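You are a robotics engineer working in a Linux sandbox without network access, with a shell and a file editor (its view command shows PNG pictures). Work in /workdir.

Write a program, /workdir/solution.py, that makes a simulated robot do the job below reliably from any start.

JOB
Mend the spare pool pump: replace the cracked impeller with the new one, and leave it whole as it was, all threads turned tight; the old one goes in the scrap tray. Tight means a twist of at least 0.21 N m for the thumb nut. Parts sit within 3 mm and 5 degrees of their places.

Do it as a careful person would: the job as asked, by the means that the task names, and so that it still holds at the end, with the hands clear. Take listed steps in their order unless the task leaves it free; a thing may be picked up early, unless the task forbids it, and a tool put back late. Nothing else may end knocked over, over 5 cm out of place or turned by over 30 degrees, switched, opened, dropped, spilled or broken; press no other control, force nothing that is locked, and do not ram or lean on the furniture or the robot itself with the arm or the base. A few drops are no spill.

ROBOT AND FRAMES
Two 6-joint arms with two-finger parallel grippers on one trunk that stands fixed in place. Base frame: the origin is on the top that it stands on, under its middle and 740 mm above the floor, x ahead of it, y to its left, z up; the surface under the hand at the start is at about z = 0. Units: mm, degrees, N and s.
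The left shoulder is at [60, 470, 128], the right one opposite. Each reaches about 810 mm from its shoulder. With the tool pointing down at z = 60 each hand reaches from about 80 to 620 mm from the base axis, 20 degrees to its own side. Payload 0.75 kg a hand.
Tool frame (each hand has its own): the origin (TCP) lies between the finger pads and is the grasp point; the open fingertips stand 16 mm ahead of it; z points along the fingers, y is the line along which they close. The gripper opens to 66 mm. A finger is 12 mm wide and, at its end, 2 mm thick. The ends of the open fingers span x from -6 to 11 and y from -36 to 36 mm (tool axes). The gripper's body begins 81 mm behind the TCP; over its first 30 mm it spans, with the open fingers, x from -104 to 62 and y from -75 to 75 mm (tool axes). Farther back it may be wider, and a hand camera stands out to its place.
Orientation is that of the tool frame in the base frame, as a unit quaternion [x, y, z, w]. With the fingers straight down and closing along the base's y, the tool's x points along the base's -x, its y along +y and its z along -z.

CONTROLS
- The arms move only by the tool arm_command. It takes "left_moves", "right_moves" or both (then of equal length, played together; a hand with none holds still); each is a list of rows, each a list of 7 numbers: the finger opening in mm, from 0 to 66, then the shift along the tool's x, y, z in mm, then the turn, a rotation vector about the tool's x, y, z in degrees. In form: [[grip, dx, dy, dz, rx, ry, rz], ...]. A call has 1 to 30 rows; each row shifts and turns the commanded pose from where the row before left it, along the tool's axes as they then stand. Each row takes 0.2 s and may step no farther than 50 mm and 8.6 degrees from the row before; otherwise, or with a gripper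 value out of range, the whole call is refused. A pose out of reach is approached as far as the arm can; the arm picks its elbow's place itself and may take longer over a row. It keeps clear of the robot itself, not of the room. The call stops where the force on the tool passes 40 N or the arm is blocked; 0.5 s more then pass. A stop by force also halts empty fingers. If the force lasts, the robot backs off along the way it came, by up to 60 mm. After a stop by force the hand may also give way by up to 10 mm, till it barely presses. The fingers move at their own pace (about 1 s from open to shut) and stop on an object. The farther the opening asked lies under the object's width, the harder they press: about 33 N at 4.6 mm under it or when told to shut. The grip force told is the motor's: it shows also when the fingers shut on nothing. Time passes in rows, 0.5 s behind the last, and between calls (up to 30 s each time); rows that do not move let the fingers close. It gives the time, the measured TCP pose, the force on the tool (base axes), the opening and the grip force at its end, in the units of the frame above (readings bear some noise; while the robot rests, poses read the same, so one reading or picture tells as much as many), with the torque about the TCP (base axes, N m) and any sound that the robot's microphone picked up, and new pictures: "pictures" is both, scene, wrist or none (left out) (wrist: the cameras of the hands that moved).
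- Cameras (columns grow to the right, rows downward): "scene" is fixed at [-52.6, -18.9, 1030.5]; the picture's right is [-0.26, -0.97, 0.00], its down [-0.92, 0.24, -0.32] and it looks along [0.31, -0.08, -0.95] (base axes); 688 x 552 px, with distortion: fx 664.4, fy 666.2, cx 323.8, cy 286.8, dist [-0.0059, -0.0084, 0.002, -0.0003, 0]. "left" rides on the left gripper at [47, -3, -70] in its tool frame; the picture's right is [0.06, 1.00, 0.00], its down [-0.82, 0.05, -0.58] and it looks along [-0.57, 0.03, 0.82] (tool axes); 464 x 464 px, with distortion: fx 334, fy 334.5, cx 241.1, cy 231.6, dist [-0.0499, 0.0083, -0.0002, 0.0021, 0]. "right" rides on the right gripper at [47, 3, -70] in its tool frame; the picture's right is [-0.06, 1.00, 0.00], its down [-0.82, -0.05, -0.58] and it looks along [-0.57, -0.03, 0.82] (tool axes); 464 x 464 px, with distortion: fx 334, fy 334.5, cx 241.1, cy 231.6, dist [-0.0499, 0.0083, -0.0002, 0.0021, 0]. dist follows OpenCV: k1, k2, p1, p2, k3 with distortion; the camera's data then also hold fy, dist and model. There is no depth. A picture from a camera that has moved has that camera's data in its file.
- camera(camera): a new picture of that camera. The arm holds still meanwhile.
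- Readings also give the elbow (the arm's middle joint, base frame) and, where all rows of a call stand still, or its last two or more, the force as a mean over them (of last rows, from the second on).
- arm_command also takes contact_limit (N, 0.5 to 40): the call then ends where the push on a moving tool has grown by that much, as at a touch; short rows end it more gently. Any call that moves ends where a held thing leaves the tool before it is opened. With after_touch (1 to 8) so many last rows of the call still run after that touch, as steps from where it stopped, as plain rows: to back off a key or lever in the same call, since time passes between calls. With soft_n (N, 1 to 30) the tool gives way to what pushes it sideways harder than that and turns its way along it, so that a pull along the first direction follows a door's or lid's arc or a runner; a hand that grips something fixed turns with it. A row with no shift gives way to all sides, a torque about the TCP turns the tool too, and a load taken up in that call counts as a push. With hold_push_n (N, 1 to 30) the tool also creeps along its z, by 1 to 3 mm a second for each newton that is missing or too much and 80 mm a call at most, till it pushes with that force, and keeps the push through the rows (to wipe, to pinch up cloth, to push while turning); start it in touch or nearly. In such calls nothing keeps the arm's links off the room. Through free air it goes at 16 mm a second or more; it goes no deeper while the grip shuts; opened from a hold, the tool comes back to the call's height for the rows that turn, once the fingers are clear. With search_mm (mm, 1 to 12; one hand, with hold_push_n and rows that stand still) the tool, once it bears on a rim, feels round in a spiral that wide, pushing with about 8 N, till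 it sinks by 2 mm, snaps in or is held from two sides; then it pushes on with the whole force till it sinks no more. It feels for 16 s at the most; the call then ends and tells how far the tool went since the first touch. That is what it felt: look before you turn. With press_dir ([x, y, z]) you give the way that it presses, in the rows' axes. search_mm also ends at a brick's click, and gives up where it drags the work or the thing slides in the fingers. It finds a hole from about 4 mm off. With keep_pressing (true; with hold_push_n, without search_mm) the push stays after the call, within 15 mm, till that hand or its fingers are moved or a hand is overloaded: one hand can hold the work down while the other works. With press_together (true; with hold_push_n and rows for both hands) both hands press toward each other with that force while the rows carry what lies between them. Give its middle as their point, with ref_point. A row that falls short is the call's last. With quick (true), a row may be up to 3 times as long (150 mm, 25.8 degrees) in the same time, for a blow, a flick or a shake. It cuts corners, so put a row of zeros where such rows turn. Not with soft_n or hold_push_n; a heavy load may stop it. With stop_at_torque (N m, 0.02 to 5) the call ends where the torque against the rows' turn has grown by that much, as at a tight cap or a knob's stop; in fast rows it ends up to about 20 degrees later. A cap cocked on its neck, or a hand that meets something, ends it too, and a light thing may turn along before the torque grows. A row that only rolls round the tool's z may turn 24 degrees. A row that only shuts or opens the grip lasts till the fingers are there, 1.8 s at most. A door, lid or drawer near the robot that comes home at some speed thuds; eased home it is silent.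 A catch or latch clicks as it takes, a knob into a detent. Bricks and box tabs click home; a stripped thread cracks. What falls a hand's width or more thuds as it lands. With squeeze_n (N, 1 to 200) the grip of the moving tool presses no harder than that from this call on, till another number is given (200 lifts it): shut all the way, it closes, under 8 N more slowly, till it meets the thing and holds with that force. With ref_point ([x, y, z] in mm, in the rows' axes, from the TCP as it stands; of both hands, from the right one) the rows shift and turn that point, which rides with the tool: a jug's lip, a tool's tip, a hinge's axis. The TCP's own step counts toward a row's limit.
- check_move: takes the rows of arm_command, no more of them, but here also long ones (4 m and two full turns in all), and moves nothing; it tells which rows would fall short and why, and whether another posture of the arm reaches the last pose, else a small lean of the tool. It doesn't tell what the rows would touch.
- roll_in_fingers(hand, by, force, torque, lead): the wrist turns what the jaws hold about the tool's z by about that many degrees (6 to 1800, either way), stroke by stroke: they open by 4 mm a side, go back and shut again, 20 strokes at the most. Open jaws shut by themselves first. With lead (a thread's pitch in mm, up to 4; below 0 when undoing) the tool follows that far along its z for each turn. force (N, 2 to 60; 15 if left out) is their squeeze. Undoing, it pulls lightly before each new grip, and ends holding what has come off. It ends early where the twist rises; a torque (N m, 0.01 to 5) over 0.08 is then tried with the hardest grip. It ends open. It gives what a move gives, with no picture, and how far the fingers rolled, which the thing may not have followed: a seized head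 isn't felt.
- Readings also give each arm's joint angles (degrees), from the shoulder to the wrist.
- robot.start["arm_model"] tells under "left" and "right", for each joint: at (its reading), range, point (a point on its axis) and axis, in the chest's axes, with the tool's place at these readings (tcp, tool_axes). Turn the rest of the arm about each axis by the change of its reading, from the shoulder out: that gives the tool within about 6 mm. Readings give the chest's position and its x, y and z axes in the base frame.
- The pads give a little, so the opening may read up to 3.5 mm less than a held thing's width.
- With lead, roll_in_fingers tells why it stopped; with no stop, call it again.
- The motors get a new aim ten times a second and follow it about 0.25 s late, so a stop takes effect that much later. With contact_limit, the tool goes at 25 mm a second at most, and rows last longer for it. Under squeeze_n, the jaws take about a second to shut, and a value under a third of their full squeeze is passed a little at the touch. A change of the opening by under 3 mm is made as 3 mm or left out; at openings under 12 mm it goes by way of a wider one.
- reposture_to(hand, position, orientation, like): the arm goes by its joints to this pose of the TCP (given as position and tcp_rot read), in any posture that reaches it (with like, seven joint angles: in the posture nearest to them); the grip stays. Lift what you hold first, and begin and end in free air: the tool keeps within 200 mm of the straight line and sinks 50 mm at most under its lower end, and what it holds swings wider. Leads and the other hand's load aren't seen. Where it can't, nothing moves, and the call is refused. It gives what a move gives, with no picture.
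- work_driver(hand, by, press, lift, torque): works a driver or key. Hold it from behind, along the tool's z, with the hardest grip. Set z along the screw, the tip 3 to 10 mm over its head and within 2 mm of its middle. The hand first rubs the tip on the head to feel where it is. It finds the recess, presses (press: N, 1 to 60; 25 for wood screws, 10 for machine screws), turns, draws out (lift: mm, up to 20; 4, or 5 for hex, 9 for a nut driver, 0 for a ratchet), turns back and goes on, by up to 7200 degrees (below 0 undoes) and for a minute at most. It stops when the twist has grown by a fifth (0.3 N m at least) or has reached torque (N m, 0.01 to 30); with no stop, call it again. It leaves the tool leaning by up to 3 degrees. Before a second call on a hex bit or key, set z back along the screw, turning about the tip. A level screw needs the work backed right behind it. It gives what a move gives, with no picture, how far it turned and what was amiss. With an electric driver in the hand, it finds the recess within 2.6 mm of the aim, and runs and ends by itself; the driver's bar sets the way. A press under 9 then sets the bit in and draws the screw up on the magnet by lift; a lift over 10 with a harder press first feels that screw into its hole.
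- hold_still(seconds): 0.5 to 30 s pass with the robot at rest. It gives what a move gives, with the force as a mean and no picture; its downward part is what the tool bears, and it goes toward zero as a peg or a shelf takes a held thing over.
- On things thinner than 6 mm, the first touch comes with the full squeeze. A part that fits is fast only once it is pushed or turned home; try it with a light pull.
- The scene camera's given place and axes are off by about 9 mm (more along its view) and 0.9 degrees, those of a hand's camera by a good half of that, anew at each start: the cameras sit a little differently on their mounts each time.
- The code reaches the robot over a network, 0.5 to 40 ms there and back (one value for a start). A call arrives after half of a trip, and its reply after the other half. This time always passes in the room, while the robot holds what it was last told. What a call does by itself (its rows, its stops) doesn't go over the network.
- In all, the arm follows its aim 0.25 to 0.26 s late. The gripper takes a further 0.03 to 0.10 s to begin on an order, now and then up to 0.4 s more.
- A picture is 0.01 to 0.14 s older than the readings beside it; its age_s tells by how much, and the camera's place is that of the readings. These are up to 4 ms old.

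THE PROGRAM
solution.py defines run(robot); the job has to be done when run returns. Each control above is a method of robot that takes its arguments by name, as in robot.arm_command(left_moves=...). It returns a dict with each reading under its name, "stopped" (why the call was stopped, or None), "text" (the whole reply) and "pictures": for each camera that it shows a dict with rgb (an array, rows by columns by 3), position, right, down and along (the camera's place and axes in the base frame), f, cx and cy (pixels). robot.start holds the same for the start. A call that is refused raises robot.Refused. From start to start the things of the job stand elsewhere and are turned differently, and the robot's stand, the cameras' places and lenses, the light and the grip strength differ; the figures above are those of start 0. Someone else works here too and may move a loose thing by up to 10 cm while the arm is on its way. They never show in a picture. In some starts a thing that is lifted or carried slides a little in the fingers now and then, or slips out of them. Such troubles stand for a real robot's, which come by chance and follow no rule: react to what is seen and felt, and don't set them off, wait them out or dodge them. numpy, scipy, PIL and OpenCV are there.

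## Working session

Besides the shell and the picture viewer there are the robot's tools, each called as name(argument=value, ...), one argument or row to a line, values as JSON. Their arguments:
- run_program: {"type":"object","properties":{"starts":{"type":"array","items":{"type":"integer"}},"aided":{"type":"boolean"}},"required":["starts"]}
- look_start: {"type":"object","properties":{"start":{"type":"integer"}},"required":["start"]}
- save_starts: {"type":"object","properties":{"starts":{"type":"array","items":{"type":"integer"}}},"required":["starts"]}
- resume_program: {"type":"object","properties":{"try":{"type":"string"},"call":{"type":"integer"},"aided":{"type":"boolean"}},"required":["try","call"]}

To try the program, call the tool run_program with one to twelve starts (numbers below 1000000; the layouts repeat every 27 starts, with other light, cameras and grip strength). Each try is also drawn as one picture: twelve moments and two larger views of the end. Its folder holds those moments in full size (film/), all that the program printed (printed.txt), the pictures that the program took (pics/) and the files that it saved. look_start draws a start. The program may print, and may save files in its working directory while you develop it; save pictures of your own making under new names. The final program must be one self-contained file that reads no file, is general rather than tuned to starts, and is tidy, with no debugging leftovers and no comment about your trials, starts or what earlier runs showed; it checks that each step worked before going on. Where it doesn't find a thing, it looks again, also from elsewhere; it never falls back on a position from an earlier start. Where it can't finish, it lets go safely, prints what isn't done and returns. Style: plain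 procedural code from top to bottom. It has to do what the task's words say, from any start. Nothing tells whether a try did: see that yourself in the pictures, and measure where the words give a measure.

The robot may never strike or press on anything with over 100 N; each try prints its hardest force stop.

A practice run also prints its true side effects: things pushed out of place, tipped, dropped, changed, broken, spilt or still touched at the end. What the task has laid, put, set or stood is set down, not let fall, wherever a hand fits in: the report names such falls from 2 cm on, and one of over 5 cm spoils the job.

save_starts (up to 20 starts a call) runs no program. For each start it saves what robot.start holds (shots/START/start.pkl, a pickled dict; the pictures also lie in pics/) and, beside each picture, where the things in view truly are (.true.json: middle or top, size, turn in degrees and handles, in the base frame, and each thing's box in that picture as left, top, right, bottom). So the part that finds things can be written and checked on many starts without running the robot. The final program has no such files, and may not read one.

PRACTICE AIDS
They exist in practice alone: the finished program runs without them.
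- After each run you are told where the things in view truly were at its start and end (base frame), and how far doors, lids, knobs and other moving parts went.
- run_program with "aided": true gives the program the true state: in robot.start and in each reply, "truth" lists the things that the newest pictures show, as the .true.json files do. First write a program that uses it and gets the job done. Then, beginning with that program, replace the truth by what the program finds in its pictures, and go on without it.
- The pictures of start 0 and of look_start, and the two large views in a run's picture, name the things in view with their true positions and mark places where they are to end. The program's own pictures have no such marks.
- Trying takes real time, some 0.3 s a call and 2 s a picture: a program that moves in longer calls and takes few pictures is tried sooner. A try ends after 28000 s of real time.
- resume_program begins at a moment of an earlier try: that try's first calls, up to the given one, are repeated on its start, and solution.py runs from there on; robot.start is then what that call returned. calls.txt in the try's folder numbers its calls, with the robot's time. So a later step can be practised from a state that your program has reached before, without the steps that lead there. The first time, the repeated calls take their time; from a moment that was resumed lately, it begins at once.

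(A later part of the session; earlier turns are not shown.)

```bash
cd /workdir; ls; ls dev; cat runs/025_start0/notes.txt | cut -c1-220 | head -300
```

```text
dev
pics
runs
shots
solution.py
start0
an1.py
an2.py
an3.py
an4.py
an5.py
an6.py
an7.py
base0.py
base1.py
build.sh
kin.py
lib.py
mont.py
old
p0_dev.py
p1_core.py
p2_calib.py
p3_parts.py
p4_plan.py
p5_handle.py
p6_nuts.py
p7_job.py
t1.py
t10.py
t11.py
t12.py
t13.py
t14.py
t2.py
t3.py
t4.py
t5.py
t6.py
t7.py
t8.py
t9.py
tools.py
tune.py
vm.py
[3 9s] fit left 4 off [ 0.01 -0.03 -0.03 -6.44  0.35 -2.85] shift [-0.03 -0.02  2.35] mount [ 1.29  0.2  -1.9   0.1  -0.04  0.06] pump [36.62 25.84  0.65] med 0.29 max 0.68 tips [ 0.04  0.    0.55 -0.02]
[5 12s] fit left 8 off [-0.    0.07  0.1  -3.23  0.97 -4.75] shift [ 0.01  0.   -0.53] mount [-2.48 -1.49  0.55  0.34  0.13  0.09] pump [-12.73  -1.57  -2.99] med 0.05 max 0.09 tips [-0.01  0.08  0.03 -0.06]
[9 18s] fit left 15 off [ 0.   -0.02  0.08 -3.45  0.72 -4.33] shift [-0.   -0.   -1.48] mount [-2.38 -2.14  0.45  0.49 -0.07  0.09] pump [1.12 0.36 0.49] med 0.08 max 0.42 tips [0.1  0.03 0.03 0.06]
[21 38s] fit left 33 off [ 0.   -0.06  0.19 -3.4   0.69 -4.47] shift [ 0.    0.   -0.96] mount [-2.38 -2.04  0.84  0.46 -0.09  0.05] pump [-0.29 -0.03 -0.11] med 0.10 max 1.10 tips [ 0.33  0.04 -0.6  -0.04]
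[23 43s] sight new impeller score 0.69 q 0.84 [174.09 -13.56  -0.06] -25.73 [-0. -0.] moved [174.09 -13.56  -0.06] TRUE [168.0, -18.0] z[0.0, 31.0] yaw -116.0 tilt 0
[23 43s] sight scrap tray score 0.40 q 0.39 [264.39 -89.99  -0.78] 0.86 [-0. -0.] moved [264.39 -89.99  -0.78] TRUE [257.0, -244.0] z[0.0, 30.0] yaw -90.0 tilt 0
[25 46s] sight scrap tray score 0.46 q 0.43 [422.71 106.38   0.31] 0.97 [-0.  0.] moved [422.71 106.38   0.31] TRUE [257.0, -244.0] z[0.0, 30.0] yaw -90.0 tilt 0
[27 48s] sight scrap tray score 0.41 q 0.43 [ 80.69 299.47  -0.33] 1.02 [-0. -0.] moved [ 80.69 299.47  -0.33] TRUE [257.0, -244.0] z[0.0, 30.0] yaw -90.0 tilt 0
[29 51s] sight scrap tray score 0.37 q 0.47 [111.14 437.5    0.38] 1.62 [0. 0.] moved [111.14 437.5    0.38] TRUE [257.0, -244.0] z[0.0, 30.0] yaw -90.0 tilt 0
[33 67s] fit right 4 off [-0.23 -0.07 -0.05  0.71  0.68 -1.7 ] shift [ 2.21 -0.38  4.76] mount [ 3.46  1.13 -3.46  0.02 -0.15 -0.05] pump [-0.  0. -0.] med 0.08 max 0.14 tips [ 0.01 -0.14 -0.02  0.13]
[35 70s] fit right 8 off [-0.09  0.11  0.04  0.38  2.01 -1.79] shift [11.51  1.46  3.91] mount [ 2.79 -8.83 -1.32 -0.02  0.11 -0.01] pump [-0. -0. -0.] med 0.09 max 0.27 tips [ 0.12  0.1  -0.22 -0.06]
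[39 75s] fit right 15 off [ 0.72 -0.04 -0.15  0.1   2.89 -1.04] shift [18.88  4.08  0.99] mount [ 3.31 -7.   -4.18  0.29  0.37  0.01] pump [-0. -0. -0.] med 0.08 max 0.25 tips [ 0.08  0.05  0.19 -0.04]
[51 94s] fit right 37 off [ 0.6  -0.06  0.05  0.07  2.72 -1.61] shift [17.71  5.51 -0.62] mount [ 3.61 -6.97 -6.92  0.21  0.36  0.49] pump [-0. -0. -0.] med 0.13 max 1.84 tips [-0.09  0.14 -1.84  0.11]
[53 98s] sight scrap tray score 0.35 q 0.55 [262.51 -35.1   -0.15] 0.79 [ 0. -0.] moved [262.51 -35.1   -0.15] TRUE [257.0, -244.0] z[0.0, 30.0] yaw -90.0 tilt 0
[55 101s] sight scrap tray score 0.61 q 0.73 [ 268.14 -238.13    2.27] 0.62 [ 0. -0.] moved [ 268.14 -238.13    2.27] TRUE [257.0, -244.0] z[0.0, 30.0] yaw -90.0 tilt 0
[59 107s] CHECKPOINT s0
[59 107s] UNSCREW first nut 0 164
[62 116s] sight first nut score 0.88 q 0.93 [234.35 158.21 192.55] 0.00 [-0. -0.] moved [0.06 0.03 0.55] TRUE [232.0, 152.0] z[192.0, 211.0] yaw -90.0 tilt 0
[63 117s] settle 0 [-0.53 -0.01 -1.07] [0.28 0.09 0.35] [-0.07 -0.1  -0.03  0.04 -0.08 -0.31]
[65 120s] sight first nut score 0.87 q 0.99 [234.73 158.24 192.49] 0.00 [ 0. -0.] moved [ 0.39  0.02 -0.06] TRUE [232.0, 152.0] z[192.0, 211.0] yaw -90.0 tilt 0
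[65 120s] settle 0 [ 0.01 -0.14 -0.03] [-0.06 -0.08 -0.31] [-0.06 -0.09 -0.04  0.07  0.   -0.08]
[65 120s]   seen-model [0.44 0.05 0.49]
[66 123s]   regrip 27.90 [ 0.14 -0.58 -0.1 ]
[67 126s] stroke 193.40 27.90 [ 0.15 -0.49  0.82] -0.08 TRUE [232.0, 152.0] z[193.0, 212.0] yaw -123.0 tilt 0
[68 131s]   regrip 27.90 [-0.04 -0.09  0.03]
[69 135s] stroke 194.31 27.90 [-0.23 -0.2   0.93] -0.08 TRUE [232.0, 152.0] z[194.0, 213.0] yaw -155.0 tilt 0
[70 140s]   regrip 28.20 [-0.42 -0.21  0.73]
[71 143s] stroke 195.22 28.20 [-0.03 -0.11  1.63] -0.08 TRUE [232.0, 152.0] z[195.0, 214.0] yaw 173.0 tilt 0
[72 148s]   regrip 28.20 [-0.23 -0.01  0.81]
[73 152s] stroke 196.13 28.20 [-0.22 -0.01  1.41] -0.09 TRUE [232.0, 152.0] z[196.0, 215.0] yaw 143.0 tilt 0
[74 153s]   pull 0.24
[75 157s]   regrip 28.40 [ 0.86 -1.09 -1.59]
[76 161s] stroke 197.05 28.20 [ 0.07 -1.2  -0.91] -0.12 TRUE [232.0, 152.0] z[197.0, 216.0] yaw 111.0 tilt 0
[77 162s]   pull 0.09
[78 166s]   regrip 28.40 [ 0.56 -0.99 -1.8 ]
[79 170s] stroke 197.96 28.40 [ 0.27 -1.4  -0.92] -0.08 TRUE [232.0, 152.0] z[197.0, 216.0] yaw 80.0 tilt 0
[80 171s]   pull 0.09
[81 176s]   regrip 28.60 [ 0.46 -0.69 -1.52]
[82 179s] stroke 198.87 28.40 [ 0.26 -0.79 -0.93] -0.05 TRUE [232.0, 152.0] z[198.0, 217.0] yaw 49.0 tilt 1
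[83 180s]   pull 4.72
[84 181s] parking first nut 1.28 [430. 230.   0.]
[86 188s] hold first nut score 0.60 q 0.91 [-0.75  0.41  6.08] d [-0.75  0.37 -0.92] [ 0.17 -0.02 -0.  ] at [431.08 231.37  41.82] 52.41 TRUE [430.0, 221.0] z[42.0, 61.0] yaw -62.0 tilt 0
[88 191s]   lower [429.14 231.49  25.41] [-0.06  1.81  0.83] [0.9, 0.5, 3.7]
[89 192s]   lower [428.5  231.44  21.42] [-0.7   1.76  0.34] [1.9, -0.1, 3.3]
[90 193s]   lower [428.5  231.43  21.02] [-0.71  1.75  3.44] [-1.1, 0.9, 8.5]
[91 194s]   lower [428.7  231.33  21.02] [-0.51  1.65  6.94] [-2.9, 3.9, 12.3]
[95 198s] sight first nut score 0.84 q 0.97 [428.33 230.7   -0.17] 52.98 [ 0. -0.] moved [-1.39 -0.17 -1.6 ] TRUE [427.0, 221.0] z[0.0, 19.0] yaw -59.0 tilt 0
[95 198s] CHECKPOINT s1
[95 198s] UNSCREW second nut 0 164
[97 202s] sight second nut score 0.88 q 0.98 [325.43 159.96 192.43] 0.00 [0. 0.] moved [-0.05  0.15  0.43] TRUE [323.0, 152.0] z[192.0, 211.0] yaw -90.0 tilt 0
[98 203s] settle 0 [0.64 0.35 1.39] [-0.18 -0.3  -0.06] [-0.03  0.03 -0.03  0.14  0.09 -0.  ]
[100 206s] sight second nut score 0.80 q 0.95 [325.34 159.85 192.15] 0.00 [ 0. -0.] moved [-0.09 -0.11 -0.28] TRUE [323.0, 152.0] z[192.0, 211.0] yaw -90.0 tilt 0
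[100 206s] settle 0 [-0.42  0.96  0.24] [ 0.05  0.22 -0.11] [ 0.04  0.08 -0.1   0.05 -0.02  0.14]
[101 206s] settle 1 [ 0.29  0.36 -0.45] [-0.03  0.01 -0.12] [ 0.07  0.09 -0.15  0.04  0.03  0.22]
[101 206s]   seen-model [-0.13  0.04  0.15]
[102 210s]   regrip 28.60 [-0.13 -0.01 -0.24]
[103 213s] stroke 193.06 28.60 [-0.24 -0.01  0.24] -0.11 TRUE [323.0, 152.0] z[193.0, 212.0] yaw -123.0 tilt 0
[104 218s]   regrip 28.80 [-0.64  0.2  -0.58]
[105 222s] stroke 193.97 28.80 [-0.15  0.4   0.71] -0.08 TRUE [323.0, 152.0] z[194.0, 213.0] yaw -154.0 tilt 0
[106 226s]   regrip 28.80 [-0.52  0.08  0.34]
[107 230s] stroke 194.88 28.80 [-0.53  0.29  1.22] -0.07 TRUE [323.0, 152.0] z[195.0, 214.0] yaw 174.0 tilt 0
[108 235s]   regrip 28.80 [-0.71  0.07  0.34]
[109 238s] stroke 195.79 28.80 [-0.23  0.29  1.21] -0.09 TRUE [323.0, 152.0] z[196.0, 215.0] yaw 141.0 tilt 0
[110 243s]   regrip 28.80 [ 0.39 -0.52  0.72]
[111 247s] stroke 196.70 28.60 [ 0.09 -0.83  1.41] -0.10 TRUE [323.0, 152.0] z[197.0, 216.0] yaw 109.0 tilt 0
[112 248s]   pull 0.06
[113 253s]   regrip 28.40 [ 1.67 -1.12 -1.95]
[114 256s] stroke 197.61 28.40 [ 0.67 -1.72 -1.43] -0.12 TRUE [323.0, 152.0] z[197.0, 216.0] yaw 75.0 tilt 0
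[115 257s]   pull 0.04
[116 262s]   regrip 28.20 [ 0.98 -1.02 -3.36]
[117 266s] stroke 198.52 28.20 [ 0.38 -1.22 -3.1 ] -0.07 TRUE [323.0, 151.0] z[198.0, 218.0] yaw 42.0 tilt 1
[118 266s]   pull 1.50
[119 271s]   regrip 27.90 [ 0.39 -0.83 -2.18]
[120 275s] stroke 199.44 27.90 [ 0.09 -0.93 -1.91] -0.08 TRUE [323.0, 152.0] z[198.0, 217.0] yaw 9.0 tilt 0
[121 276s]   pull 3.60
[122 277s] parking second nut 1.12 [380. 280.   0.]
[125 286s] hold second nut score 0.63 q 0.93 [-0.97  0.2   5.41] d [-0.86  0.25 -1.59] [-0.17  0.43  0.  ] at [380.   281.24  40.39] -6.44 TRUE [380.0, 272.0] z[41.0, 60.0] yaw -161.0 tilt 1
[127 289s]   lower [379.52 281.16  22.08] [ 0.25  0.43 -1.82] [-0.3, 0.9, 3.4]
[128 290s]   lower [379.98 280.79  20.08] [ 0.71  0.07 -0.33] [1.0, -1.1, 7.4]
[129 291s]   lower [379.98 280.79  19.98] [0.71 0.06 3.07] [0.6, -0.7, 14.6]
[130 292s]   lower [380.92 280.75  19.85] [1.65 0.03 6.44] [-4.6, 2.0, 17.9]
[134 296s] sight second nut score 0.88 q 0.90 [380.89 280.52  -0.07] -6.15 [ 0. -0.] moved [-0.07  0.19 -0.23] TRUE [381.0, 271.0] z[0.0, 19.0] yaw -161.0 tilt 0
[134 296s] CHECKPOINT s2
[134 296s] UNSCREW third nut 0 164
[136 300s] sight third nut score 0.85 q 0.93 [327.3   68.53 192.15] 0.00 [ 0. -0.] moved [ 0.2  -0.1   0.15] TRUE [323.0, 61.0] z[192.0, 211.0] yaw -90.0 tilt 0
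[137 301s] settle 0 [-1.97 -1.31 -1.28] [ 0.22  0.08 -0.16] [-0.14 -0.01 -0.16  0.08 -0.02  0.13]
[138 302s] settle 1 [1.06 0.33 0.3 ] [0.07 0.04 0.26] [-0.09 -0.09  0.01  0.08 -0.13  0.07]
[140 304s] sight third nut score 0.85 q 0.92 [327.45  68.67 192.36] -0.00 [ 0. -0.] moved [0.15 0.14 0.21] TRUE [323.0, 61.0] z[192.0, 211.0] yaw -90.0 tilt 0
[140 304s] settle 0 [ 0.95 -0.17 -1.86] [0.06 0.14 0.15] [ 0.   -0.25  0.04  0.02 -0.1   0.06]
[141 305s] settle 1 [ 0.15  1.23 -0.56] [0.06 0.14 0.1 ] [ 0.06 -0.19 -0.1  -0.01 -0.07  0.07]
[142 306s] settle 2 [0.27 0.62 0.76] [-0.09 -0.17 -0.  ] [ 0.07 -0.1  -0.19  0.03 -0.    0.08]
[142 306s]   seen-model [0.34 0.04 0.36]
[143 310s]   regrip 28.20 [ 0.23 -0.35  0.73]
[144 313s] stroke 193.27 28.20 [ 0.13 -0.66  1.23] -0.14 TRUE [323.0, 61.0] z[193.0, 212.0] yaw -122.0 tilt 0
[145 318s]   regrip 28.60 [-0.47  0.03  0.95]
[146 322s] stroke 194.18 28.40 [-0.27  0.33  1.66] -0.07 TRUE [323.0, 61.0] z[194.0, 213.0] yaw -155.0 tilt 0
[147 326s]   regrip 28.60 [ 0.62 -0.57  2.23]
[148 330s] stroke 195.09 28.40 [-0.07 -0.68  3.02] -0.10 TRUE [323.0, 61.0] z[195.0, 214.0] yaw 174.0 tilt 0
[149 334s]   regrip 28.80 [-0.27 -0.18  1.91]
[150 338s] stroke 196.00 28.80 [-0.17  0.02  2.82] -0.10 TRUE [323.0, 61.0] z[196.0, 215.0] yaw 139.0 tilt 0
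[151 339s]   pull 0.05
[152 344s]   regrip 28.80 [ 1.01 -1.07 -2.19]
[153 347s] stroke 196.92 28.80 [ 0.32 -1.38 -1.12] -0.11 TRUE [323.0, 61.0] z[197.0, 216.0] yaw 107.0 tilt 0
[154 348s]   pull -0.09
[155 353s]   regrip 28.80 [ 1.   -0.77 -2.6 ]
[156 356s] stroke 197.83 28.80 [ 0.41 -1.07 -1.96] -0.10 TRUE [323.0, 61.0] z[197.0, 216.0] yaw 75.0 tilt 0
[157 357s]   pull 0.04
[158 362s]   regrip 28.20 [ 0.8  -0.58 -2.51]
[159 365s] stroke 198.74 28.20 [ 0.11 -0.79 -1.82] -0.07 TRUE [323.0, 61.0] z[198.0, 217.0] yaw 35.0 tilt 1
[160 366s]   pull 6.81
[161 367s] parking third nut 0.94 [320. 310.   0.]
[164 376s] hold third nut score 0.59 q 0.92 [-0.96  0.76  4.2 ] d [-0.99  0.76 -2.8 ] [ 0.   -0.12 -0.  ] at [322.65 310.2   42.26] 24.44 TRUE [323.0, 302.0] z[42.0, 62.0] yaw -104.0 tilt 0
[166 379s]   lower [318.77 310.12  23.01] [-0.02  0.28  0.3 ] [1.3, 0.1, 2.5]
[167 380s]   lower [318.14 310.3   19.34] [-0.65  0.45  0.13] [-1.1, 0.2, 6.1]
[168 381s]   lower [318.24 310.2   19.24] [-0.55  0.35  3.53] [-3.0, 3.4, 16.0]
[172 385s] sight third nut score 0.85 q 0.93 [319.72 309.7   -0.23] 24.98 [ 0. -0.] moved [-0.48 -0.34 -0.67] TRUE [320.0, 301.0] z[0.0, 19.0] yaw -104.0 tilt 0
[172 385s] CHECKPOINT s3
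[172 385s] UNSCREW fourth nut 0 164
[174 389s] sight fourth nut score 0.90 q 0.99 [236.13  67.09 191.85] 0.00 [ 0. -0.] moved [ 0.21  0.1  -0.15] TRUE [232.0, 61.0] z[192.0, 211.0] yaw -90.0 tilt 0
[175 390s] settle 0 [-1.73  0.01  2.24] [-0.19 -0.32 -0.42] [-0.15  0.13 -0.23  0.19  0.01  0.18]
[176 391s] settle 1 [ 0.81  0.   -1.95] [-0.02  0.39  0.22] [-0.04  0.08 -0.3   0.04  0.07  0.17]
[178 393s] sight fourth nut score 0.86 q 0.93 [236.15  67.03 192.28] 0.00 [ 0. -0.] moved [ 0.02 -0.07  0.44] TRUE [232.0, 61.0] z[192.0, 211.0] yaw -90.0 tilt 0
[178 393s] settle 0 [ 1.04 -1.03 -1.36] [-0.04  0.1   0.44] [ 0.04 -0.13 -0.12 -0.03  0.09 -0.05]
[179 394s] settle 1 [ 0.36  0.44 -1.16] [ 0.52 -0.09 -0.06] [ 0.01 -0.24 -0.05  0.08 -0.04 -0.05]
[179 394s]   seen-model [0.23 0.03 0.28]
[180 398s]   regrip 28.40 [ 0.39 -0.52 -0.92]
[181 401s] stroke 193.19 28.20 [ 0.09 -0.62 -0.06] -0.15 TRUE [232.0, 61.0] z[193.0, 212.0] yaw -124.0 tilt 0
[182 406s]   regrip 28.20 [-0.81  0.77  0.04]
[183 409s] stroke 194.11 28.20 [-0.22  0.98  0.86] -0.10 TRUE [232.0, 61.0] z[194.0, 213.0] yaw -156.0 tilt 0
[184 414s]   regrip 27.90 [-0.12  0.29  0.29]
[185 418s] stroke 195.02 27.90 [0.19 0.27 1.34] -0.13 TRUE [232.0, 61.0] z[195.0, 214.0] yaw 172.0 tilt 0
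[186 422s]   regrip 27.90 [ 0.08 -0.33  2.18]
[187 426s] stroke 195.93 27.90 [-0.   -0.45  3.02] -0.09 TRUE [232.0, 61.0] z[196.0, 215.0] yaw 139.0 tilt 0
[188 431s]   regrip 28.20 [-0.31 -0.04  1.89]
[189 434s] stroke 196.84 28.20 [-0.11  0.36  2.5 ] -0.12 TRUE [232.0, 61.0] z[197.0, 216.0] yaw 108.0 tilt 0
[190 436s]   pull 0.04
[191 440s]   regrip 28.40 [-0.51  0.15 -1.48]
[192 444s] stroke 197.75 28.20 [-0.02  0.17 -0.81] -0.09 TRUE [232.0, 61.0] z[197.0, 216.0] yaw 78.0 tilt 0
[193 445s]   pull 0.04
[194 450s]   regrip 28.20 [ 0.19 -0.74 -1.3 ]
[195 453s] stroke 198.66 28.20 [-0.21 -0.85 -0.64] -0.09 TRUE [232.0, 61.0] z[198.0, 218.0] yaw 47.0 tilt 1
[196 454s]   pull 5.12
[197 455s] parking fourth nut 1.14 [250. 310.   0.]
[199 462s] hold fourth nut score 0.63 q 0.95 [-0.87  0.58  5.21] d [-0.9   0.63 -1.79] [-0.19 -0.12 -0.  ] at [251.78 310.8   41.44] 51.04 TRUE [252.0, 303.0] z[41.0, 61.0] yaw -66.0 tilt 1
[201 465s]   lower [248.69 311.45  24.27] [-0.33  1.77  0.55] [0.7, -0.5, 2.7]
[202 466s]   lower [248.62 311.17  20.49] [-0.4   1.49  0.28] [0.3, 0.1, 3.3]
[203 467s]   lower [248.71 311.17  20.29] [-0.31  1.49  3.58] [-4.1, 3.7, 18.5]
[207 471s] sight fourth nut score 0.87 q 0.89 [249.2  310.9   -0.34] 51.06 [0. 0.] moved [-0.22 -0.29 -0.97] TRUE [250.0, 304.0] z[0.0, 19.0] yaw -65.0 tilt 0
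[207 471s] CHECKPOINT s4
[207 471s] PICK left housing 0.00
[209 475s] sight housing score 0.57 q 0.82 [280.81 113.74 138.25] 1.01 [ 0.07 -0.15] moved [0.11 0.34 0.25] TRUE [264.0, 106.0] z[138.0, 224.0] yaw -90.0 tilt 0
[210 476s] settle 0 [-0.55  0.95  0.8 ] [-0.23 -0.16 -0.36] [ 0.01  0.06 -0.37  0.1   0.17  0.2 ]
[212 479s] sight housing score 0.39 q 0.81 [280.91 113.7  138.48] 0.88 [ 0.04 -0.07] moved [ 0.1  -0.04  0.23] TRUE [264.0, 106.0] z[138.0, 224.0] yaw -90.0 tilt 0
[212 479s] settle 0 [ 0.31 -0.82  0.44] [0.02 0.12 0.25] [ 0.04 -0.07 -0.1   0.02  0.03  0.14]
[213 480s] settle 1 [ 0.82 -0.32  0.39] [ 0.17 -0.08  0.2 ] [ 0.03 -0.15  0.06  0.08 -0.08  0.06]
[214 482s] closed housing 47.50 [-0.3  -0.    0.28] 33.10
[215 486s] lifted 47.50 [ 0.04 -0.58 -2.31] [-6.8, 9.5, -9.0]
[216 487s] hold housing score 0.31 q 0.85 [4.78 0.11 7.66] d [0.38 0.31 0.65] [-0.16 -0.74 -0.22] at [281.83 113.88 207.98] 1.06 TRUE [265.0, 106.0] z[207.0, 294.0] yaw -90.0 tilt 0
[216 487s] parking housing 1.01 [110. 230.   0.]
[218 491s] hold housing score 0.38 q 0.88 [4.39 0.28 7.46] d [-0.5  -0.18 -0.21] [ 0.28 -0.1   0.12] at [107.96 230.87  37.89] -19.02 TRUE [94.0, 231.0] z[37.0, 125.0] yaw -110.0 tilt 1
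[220 494s]   lower [109.77 226.56  78.44] [-0.87  1.03 -1.45] [-0.5, -0.6, 1.2]
[221 495s]   lower [109.62 227.06  76.44] [-1.02  1.52  0.06] [-1.5, 1.5, 9.2]
[222 496s]   lower [109.6  226.73  76.14] [-1.04  1.2   3.25] [-0.9, 2.0, 17.4]
[223 497s]   lower [109.91 225.05  75.6 ] [-0.73 -0.49  6.21] [-0.6, 3.5, 27.3]
[227 501s] sight housing score 0.55 q 0.84 [108.91 231.55  -0.22] -18.63 [-0.16 -0.12] moved [-0.15  0.88 -0.07] TRUE [94.0, 231.0] z[0.0, 86.0] yaw -110.0 tilt 0
[227 501s] CHECKPOINT s5
[227 501s] PICK left diffuser 0.00
[229 506s] sight diffuser score 0.60 q 0.91 [280.75 113.44 138.16] 0.98 [ 0.08 -0.05] moved [0.06 0.03 0.16] TRUE [277.0, 106.0] z[138.0, 184.0] yaw -90.0 tilt 0
[230 506s] settle 0 [-0.74 -0.02  1.24] [-0.06  0.15 -0.12] [ 0.02 -0.12  0.17 -0.03 -0.25  0.13]
[232 509s] sight diffuser score 0.41 q 0.92 [280.74 113.57 138.1 ] 1.04 [ 0.13 -0.04] moved [-0.01  0.14 -0.06] TRUE [277.0, 106.0] z[138.0, 184.0] yaw -90.0 tilt 0
[232 509s] settle 0 [ 0.42 -0.89 -0.6 ] [-0.06  0.09  0.1 ] [ 0.07 -0.26  0.28 -0.14 -0.24  0.08]
[233 510s] settle 1 [ 0.43  0.4  -1.32] [ 0.19 -0.17  0.2 ] [ 0.04 -0.28  0.2  -0.05 -0.18 -0.02]
[234 511s] closed diffuser 38.90 [-0.32  0.51  0.46] 32.50
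[235 514s] lifted 38.90 [-0.42  1.65 -0.39] [-1.1, 1.5, -3.8]
[236 514s] hold diffuser score 0.35 q 0.90 [2.93 0.21 5.97] d [-0.4   0.07 -1.03] [0.19 0.24 0.1 ] at [281.55 115.24 168.81] 0.97 TRUE [278.0, 108.0] z[169.0, 215.0] yaw -90.0 tilt 0
[236 514s] parking diffuser 1.22 [490. 310.   0.]
[238 519s] hold diffuser score 0.33 q 0.86 [2.53 0.31 5.9 ] d [-0.49  0.07 -0.07] [ 0.04 -0.13  0.05] at [489.63 311.84  41.1 ] 38.74 TRUE [490.0, 301.0] z[41.0, 89.0] yaw -52.0 tilt 1
[240 522s]   lower [491.9  310.19  50.37] [-0.35  1.37  0.97] [0.5, -0.5, 2.1]
[241 523s]   lower [491.59 309.86  47.17] [-0.66  1.05  1.27] [1.0, 1.0, 2.8]
[242 524s]   lower [492.08 309.84  46.08] [-0.17  1.02  3.67] [2.5, -0.6, 7.0]
[246 528s] sight diffuser score 0.42 q 0.89 [489.29 310.77  -0.54] 38.99 [ 0.25 -0.02] moved [-0.63 -0.98 -2.54] TRUE [490.0, 300.0] z[0.0, 46.0] yaw -52.0 tilt 0
[246 528s] CHECKPOINT s6
[246 528s] PICK left old impeller 0.00
[248 533s] sight old impeller score 0.68 q 0.84 [280.77 113.5  142.4 ] 0.93 [-0.05  0.12] moved [0.07 0.09 0.4 ] TRUE [277.0, 106.0] z[142.0, 173.0] yaw -90.0 tilt 0
[249 534s] settle 0 [-1.27  0.03 -1.39] [-0.09 -0.13 -0.57] [-0.08 -0.11 -0.22 -0.    0.17  0.26]
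[251 536s] sight old impeller score 0.58 q 0.85 [280.82 113.49 142.1 ] 1.02 [-0.06  0.06] moved [ 0.06 -0.01 -0.3 ] TRUE [277.0, 106.0] z[142.0, 173.0] yaw -90.0 tilt 0
[251 536s] settle 0 [0.03 0.32 0.73] [-0.23 -0.21 -0.01] [-0.09  0.05 -0.38  0.07  0.36  0.19]
[252 538s] closed old impeller 21.80 [-0.81  0.61 -2.1 ] 33.20
[253 540s] lifted 21.80 [ 0.49  0.5  -1.45] [0.8, -0.7, -4.4]
[254 541s] hold old impeller score 0.42 q 0.81 [2.37 0.5  5.84] d [-1.28  0.56 -1.16] [-0.15 -0.36 -0.04] at [282.84 114.   172.51] 1.73 TRUE [279.0, 106.0] z[172.0, 204.0] yaw -89.0 tilt 0
[254 541s] parking old impeller 6.24 [ 110. -100.    0.]
[256 546s] hold old impeller score 0.41 q 0.87 [2.32 0.32 5.84] d [-0.06 -0.2  -0.  ] [ 0.04 -0.03 -0.05] at [108.4  -99.11  43.29] -0.30 TRUE [101.0, -103.0] z[43.0, 75.0] yaw -92.0 tilt 1
[258 549s]   lower [ 110.17 -100.96   34.23] [-0.74  1.24  0.91] [0.0, 5.1, 1.9]
[259 550s]   lower [ 110.17 -101.97   32.05] [-0.75  0.23  2.23] [0.6, -1.1, 1.6]
[260 551s]   lower [ 110.15 -101.46   29.45] [-0.76  0.74  3.13] [1.6, -12.1, 8.4]
[261 552s]   lower [ 110.15 -101.46   29.45] [-0.76  0.74  6.63] [0.4, 2.1, 7.5]
[265 556s] sight old impeller score 0.60 q 0.85 [ 103.25 -104.05    0.03] -0.29 [-0.16 -0.04] moved [-5.86 -4.8  -1.39] TRUE [95.0, -108.0] z[0.0, 31.0] yaw -91.0 tilt 0
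[265 556s] CHECKPOINT s7
[269 571s] sight scrap tray score 0.74 q 0.79 [ 267.41 -238.23   -0.48] 0.79 [ 0. -0.] moved [-0.73 -0.11 -2.75] TRUE [257.0, -244.0] z[0.0, 30.0] yaw -90.0 tilt 0
[269 571s] in tray? [-162.31  136.43    0.51]
[269 571s] PICK right old impeller 0.00
[271 578s] sight old impeller score 0.69 q 0.88 [ 101.45 -102.36   -0.15] -0.23 [0.24 0.  ] moved [-1.8   1.69 -0.19] TRUE [95.0, -108.0] z[0.0, 31.0] yaw -91.0 tilt 0
[272 579s] settle 0 [-0.89 -1.5   0.82] [-0.34  0.09 -0.05] [-0.06  0.1  -0.01 -0.06 -0.33 -0.06]
[273 580s] settle 1 [-1.03  1.91  0.07] [0.56 0.13 0.44] [-0.09  0.1  -0.01 -0.14 -0.11  0.12]
[274 581s] settle 2 [-1.01  0.11 -0.05] [ 0.07  0.15 -0.14] [-0.12  0.11 -0.02 -0.21 -0.07  0.07]
[276 584s] sight old impeller score 0.55 q 0.88 [ 101.81 -102.53   -0.02] -0.18 [ 0.17 -0.03] moved [ 0.37 -0.17  0.13] TRUE [95.0, -108.0] z[0.0, 31.0] yaw -91.0 tilt 0
[276 584s] settle 0 [-0.25  0.52 -0.41] [ 0.28  0.12 -0.04] [-0.09  0.16 -0.16 -0.28  0.22  0.16]
[277 585s] closed old impeller 21.10 [ 0.11  0.2  -0.49] 33.90
[278 586s] lifted 21.10 [ 1.27 -1.8  -0.54] [0.1, -0.8, -6.1]
[279 587s] hold old impeller score 0.42 q 0.87 [ 4.08 -0.9   6.05] d [ 0.5  -0.92 -0.95] [ 0.04 -0.19 -0.27] at [ 103.84 -104.5    12.39] 0.21 TRUE [97.0, -110.0] z[12.0, 43.0] yaw -91.0 tilt 0
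[281 592s] hold old impeller score 0.47 q 0.81 [ 3.69 -1.13  6.15] d [-0.33 -0.25  0.1 ] [ 0.06  0.15 -0.14] at [ 268.34 -240.07   42.69] -34.91 TRUE [261.0, -247.0] z[42.0, 74.0] yaw -126.0 tilt 1
[283 595s]   lower [ 269.67 -236.82   36.72] [ 0.62 -2.08 -0.93] [1.2, 0.6, 3.3]
[284 596s]   lower [ 269.38 -236.73   34.52] [ 0.33 -1.99  0.37] [-0.2, 0.0, 7.6]
[285 597s]   lower [ 269.46 -236.51   34.11] [ 0.41 -1.77  3.46] [-1.6, -0.7, 16.5]
[286 598s]   lower [ 270.15 -235.8    34.07] [ 1.1  -1.06  6.92] [-4.7, -5.3, 24.8]
[290 602s] sight old impeller score 0.70 q 0.87 [ 267.92 -239.03    4.04] -35.23 [ 0.16 -0.07] moved [-0.78  0.07 -0.35] TRUE [261.0, -246.0] z[4.0, 35.0] yaw -126.0 tilt 0
[293 611s] sight scrap tray score 0.73 q 0.91 [ 264.4  -238.22   -0.37] 0.75 [ 0. -0.] moved [-3.01  0.01  0.11] TRUE [257.0, -244.0] z[0.0, 30.0] yaw -90.0 tilt 0
[293 611s] in tray? [ 3.51 -0.85  4.41]
[293 611s] CHECKPOINT s8
[293 611s] PICK left new impeller 1.11
[297 626s] sight new impeller score 0.66 q 0.83 [174.11 -13.14  -0.07] -25.41 [-0.08  0.03] moved [ 0.02  0.42 -0.01] TRUE [168.0, -18.0] z[0.0, 31.0] yaw -116.0 tilt 0
[298 627s] settle 0 [ 0.33 -0.1   0.77] [0.14 0.01 0.25] [-0.07 -0.01 -0.17  0.09  0.12  0.03]
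[300 629s] sight new impeller score 0.46 q 0.82 [173.98 -12.93  -0.02] -25.56 [-0.03  0.01] moved [-0.13  0.21  0.05] TRUE [168.0, -18.0] z[0.0, 31.0] yaw -116.0 tilt 0
[300 629s] settle 0 [-0.11  1.37  0.45] [-0.21 -0.14  0.39] [-0.07  0.32 -0.7   0.11  0.46 -0.15]
[301 630s] settle 1 [-0.84 -0.01 -0.17] [ 0.27  0.21 -0.31] [-0.08  0.25 -0.58  0.05  0.29 -0.02]
[302 631s] closed new impeller 22.00 [-0.42 -0.17  0.05] 32.90
[303 632s] lifted 22.00 [-0.75 -0.47 -3.74] [0.6, -1.2, -4.4]
[304 633s] hold new impeller score 0.36 q 0.80 [3.28 0.33 7.06] d [-0.32  0.55  0.06] [-0.52 -0.24 -0.39] at [172.65 -13.45   8.36] -25.53 TRUE [167.0, -19.0] z[8.0, 40.0] yaw -117.0 tilt 1
[306 638s] hold new impeller score 0.44 q 0.83 [3.47 0.18 6.94] d [ 0.2  -0.17 -0.12] [ 0.05  0.03 -0.  ] at [282.98 112.79 175.1 ] 0.96 TRUE [280.0, 105.0] z[175.0, 206.0] yaw -90.0 tilt 0
[307 639s] settle 0 [ 1.8  -0.32 -2.19] [ 0.24  0.19 -0.17] [ 0.06 -0.09 -0.4   0.02  0.23  0.24]
[308 640s] settle 1 [ 0.04 -0.05 -0.  ] [0.01 0.03 0.45] [ 0.06 -0.1  -0.39  0.03  0.22  0.06]
[309 641s]   lower [282.04 110.57 195.14] [-0.41  0.2   0.52] [4.2, -4.6, 1.6]
[310 642s]   lower [282.51 110.29 191.5 ] [ 0.06 -0.08  0.2 ] [3.9, -3.5, 3.3]
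[311 643s]   lower [282.4 110.2 189.1] [-0.05 -0.18  1.11] [1.7, -1.3, 2.4]
[312 644s]   lower [282.3  109.99 186.62] [-0.14 -0.38  1.95] [2.5, -3.2, 8.3]
[313 645s]   lower [282.19 110.29 184.43] [-0.25 -0.08  3.08] [2.9, -3.9, 10.2]
[314 646s]   lower [282.18 110.39 184.31] [-0.26  0.02  6.28] [2.0, -1.5, 12.8]
[314 646s] probe new impeller 0 foot 153.35 [-0.26  0.02  6.28] TRUE [277.0, 106.0] z[153.0, 185.0] yaw -90.0 tilt 0
[316 648s] settle 0 [-0.68 -0.1   1.2 ] [ 0.13 -0.21  0.15] [-0.08 -0.04 -0.3   0.2   0.08 -0.19]
[317 648s] settle 1 [-0.91 -0.17  0.04] [ 0.09  0.21 -0.12] [-0.1  -0.07 -0.26  0.15 -0.01 -0.16]
[318 650s] settle 2 [-0.9  -0.17  0.04] [0.04 0.11 0.03] [-0.13 -0.07 -0.26  0.12 -0.05 -0.2 ]
[319 650s] settle 3 [-0.82 -0.17 -0.38] [-0.06  0.17 -0.38] [-0.14 -0.06 -0.3   0.05 -0.03 -0.05]
[320 651s] settle 4 [-0.62 -0.16  1.2 ] [-0.16  0.22  0.04] [-0.11 -0.04 -0.25 -0.06 -0.12 -0.05]
[321 652s]   lower [282.77 110.42 185.98] [-0.31  0.1   0.25] [-0.3, -2.0, 3.1]
[322 653s]   lower [282.84 110.63 182.76] [-0.24  0.32  0.28] [-1.2, -0.7, 3.9]
[323 654s]   lower [282.63 110.33 179.46] [-0.45  0.01  0.23] [-0.6, 0.3, 4.7]
[323 654s] probe new impeller 1 foot 148.52 [-0.45  0.01  0.23] TRUE [278.0, 106.0] z[148.0, 180.0] yaw -88.0 tilt 0
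[324 655s]   lower [282.71 110.53 176.67] [-0.37  0.21  0.55] [-0.3, -0.2, 4.8]
[325 656s]   lower [283.01 110.42 173.8 ] [-0.07  0.11  0.78] [-1.0, 0.1, 4.1]
[326 657s]   lower [282.8  110.52 173.1 ] [-0.28  0.21  3.19] [0.2, -1.9, 11.3]
[327 658s]   lower [282.78 110.63 173.06] [-0.3   0.32  6.25] [-0.1, -1.3, 14.0]
[331 662s] sight new impeller score 0.67 q 0.84 [281.2  113.8  142.23] 2.65 [-0.01  0.06] moved [ 0.27  0.2  -1.59] TRUE [278.0, 106.0] z[142.0, 173.0] yaw -88.0 tilt 0
[331 662s] FITTED new impeller True [0.38 0.31 0.14] 1.64 [-0.01  0.06]
[331 662s] CHECKPOINT s9
[331 662s] PICK left diffuser 0.00
[333 667s] sight diffuser score 0.51 q 0.89 [489.55 310.87  -0.72] 38.92 [0.08 0.07] moved [ 0.26  0.09 -0.18] TRUE [490.0, 300.0] z[0.0, 46.0] yaw -52.0 tilt 0
[334 668s] settle 0 [2.27 3.13 2.73] [ 0.23 -0.44  0.2 ] [ 0.1   0.1  -0.09  0.22 -0.18 -0.07]
[335 669s] settle 1 [ 0.02 -0.7  -0.31] [ 0.03 -0.19 -0.17] [ 0.05  0.11 -0.14  0.25 -0.08 -0.05]
[337 671s] sight diffuser score 0.34 q 0.88 [489.09 310.74  -0.52] 38.94 [0.42 0.17] moved [-0.47 -0.13  0.2 ] TRUE [490.0, 300.0] z[0.0, 46.0] yaw -52.0 tilt 0
[337 671s] settle 0 [-0.18 -0.75 -0.17] [ 0.05 -0.38 -0.31] [-0.02  0.15 -0.19  0.23 -0.02  0.1 ]
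[338 673s] closed diffuser 38.90 [ 0.6  -0.22 -0.7 ] 33.00
[339 674s] lifted 38.90 [-0.16  1.26 -3.9 ] [0.0, -0.7, -5.4]
[340 675s] hold diffuser score 0.32 q 0.74 [4.04 0.38 6.2 ] d [ 0.54 -0.02 -0.8 ] [ 0.57  0.02 -2.89] at [488.09 311.6    8.54] 41.51 TRUE [489.0, 301.0] z[8.0, 56.0] yaw -52.0 tilt 1
[342 680s] hold diffuser score 0.34 q 0.91 [4.4  0.44 6.26] d [0.52 0.27 0.06] [-0.29  0.21  2.66] at [280.7  111.67 171.36] -1.50 TRUE [277.0, 104.0] z[171.0, 218.0] yaw -93.0 tilt 0
[343 681s] settle 0 [ 1.47 -1.75 -2.14] [0.05 0.29 0.31] [ 0.09 -0.28  0.12  0.08 -0.04 -0.02]
[344 682s] settle 1 [ 0.09  0.84 -1.38] [ 0.36  0.13 -0.09] [ 0.1  -0.33  0.09  0.11 -0.1   0.03]
[345 683s] settle 2 [-0.38 -0.99  0.58] [-0.16 -0.13  0.01] [ 0.04 -0.32  0.12  0.12 -0.06 -0.02]
[346 684s] settle 3 [-1.38 -0.19  0.17] [-0.06  0.08 -0.09] [-0.01 -0.28  0.07  0.07 -0.05 -0.03]
[347 685s] settle 4 [0.66 1.27 0.06] [ 0.01  0.2  -0.09] [ 0.08 -0.25  0.03  0.01 -0.1   0.11]
[348 686s]   lower [283.39 110.63 207.73] [-0.   -0.2   0.72] [0.4, -1.6, 2.5]
[349 687s]   lower [283.18 111.35 202.14] [-0.22  0.52 -1.54] [0.4, -2.9, 3.2]
[350 688s]   lower [283.07 111.36 198.64] [-0.33  0.53 -1.72] [1.7, -2.8, 2.0]
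[351 689s]   lower [283.76 110.46 197.53] [ 0.37 -0.37  0.49] [-0.4, 0.0, 3.2]
[352 690s]   lower [283.35 110.97 193.44] [-0.04  0.14 -0.27] [0.2, -0.7, 2.2]
[353 690s]   lower [283.34 111.17 189.64] [-0.06  0.35 -0.75] [0.8, -2.2, 3.1]
[354 691s]   lower [283.32 110.67 187.41] [-0.08 -0.15  0.35] [0.7, -1.8, 2.8]
[355 692s]   lower [283.11 110.37 183.91] [-0.28 -0.46  0.17] [0.9, -4.1, 5.8]
[356 693s]   lower [283.1  110.18 183.69] [-0.29 -0.65  3.27] [1.7, -4.8, 10.6]
[356 693s] probe diffuser 0 foot 137.42 [-0.29 -0.65  3.27] TRUE [278.0, 107.0] z[138.0, 184.0] yaw -90.0 tilt 0
[360 697s] sight diffuser score 0.56 q 0.92 [281.17 114.5  138.08] 0.79 [ 0.08 -0.03] moved [0.03 0.44 0.57] TRUE [278.0, 107.0] z[138.0, 184.0] yaw -90.0 tilt 0
[360 697s] FITTED diffuser True [ 0.43  0.92 -0.01] -0.25 [ 0.08 -0.03]
[360 697s] CHECKPOINT s10
[360 697s] PICK left housing 0.00
[362 701s] sight housing score 0.55 q 0.86 [108.63 231.57  -0.39] -18.63 [-0.22 -0.16] moved [-0.27  0.02 -0.17] TRUE [94.0, 231.0] z[0.0, 86.0] yaw -110.0 tilt 0
[363 702s] settle 0 [ 0.8   1.12 -0.48] [ 0.15  0.03 -0.16] [ 0.24 -0.23 -0.06  0.01 -0.14  0.38]
[365 705s] sight housing score 0.42 q 0.93 [108.92 231.37  -0.32] -18.65 [-0.14  0.09] moved [ 0.29 -0.2   0.07] TRUE [94.0, 231.0] z[0.0, 86.0] yaw -110.0 tilt 0
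[365 705s] settle 0 [-1.49  0.04 -0.64] [ 0.36 -0.15  0.06] [ 0.02 -0.27 -0.11  0.08 -0.12  0.09]
[366 706s] settle 1 [-0.51 -0.34  2.02] [-0.7   0.12 -0.19] [ 0.05 -0.02 -0.17 -0.04 -0.04  0.25]
[367 707s] settle 2 [ 0.13  0.14 -1.76] [0.36 0.02 0.37] [ 0.05 -0.19 -0.16 -0.01 -0.02  0.09]
[368 708s] settle 3 [ 0.15 -0.59  0.32] [-0.03 -0.12 -0.03] [ 0.02 -0.2  -0.12  0.04 -0.03  0.04]
[369 710s] closed housing 47.50 [-0.09 -0.51  0.99] 33.30
[370 711s] lifted 47.50 [-0.31  0.62 -0.43] [1.5, 0.3, -6.8]
[371 712s] hold housing score 0.36 q 0.93 [4.03 0.4  7.63] d [0.48 0.53 0.63] [-0.11 -0.04 -0.24] at [109.35 231.85  11.14] -18.46 TRUE [94.0, 232.0] z[11.0, 98.0] yaw -109.0 tilt 0
[373 716s] hold housing score 0.33 q 0.84 [3.71 0.26 7.61] d [ 0.1  -0.12 -0.02] [-0.01  0.35 -0.13] at [280.63 115.18 219.01] 1.02 TRUE [263.0, 108.0] z[218.0, 305.0] yaw -90.0 tilt 0
[374 717s] settle 0 [ 1.07 -0.73 -1.97] [0.26 0.19 0.08] [ 0.08 -0.5   0.04  0.02 -0.12  0.04]
[375 718s] settle 1 [-0.2   0.38 -1.28] [0.05 0.03 0.07] [ 0.08 -0.44 -0.15  0.03 -0.01  0.02]
[376 719s] settle 2 [-0.82  0.95  0.81] [ 0.1   0.14 -0.01] [ 0.08 -0.4  -0.15  0.   -0.12  0.01]
[377 720s] settle 3 [ 0.5  -1.44  0.87] [-0.41 -0.11 -0.02] [ 0.08 -0.43 -0.04 -0.05 -0.04  0.01]
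[378 721s] settle 4 [-0.01  0.69 -3.15] [ 0.36  0.14 -0.2 ] [ 0.08 -0.42 -0.3  -0.02  0.06  0.11]
[379 722s]   lower [282.36 110.73 277.56] [-0.26 -0.28  1.49] [6.8, -10.7, 4.7]
```

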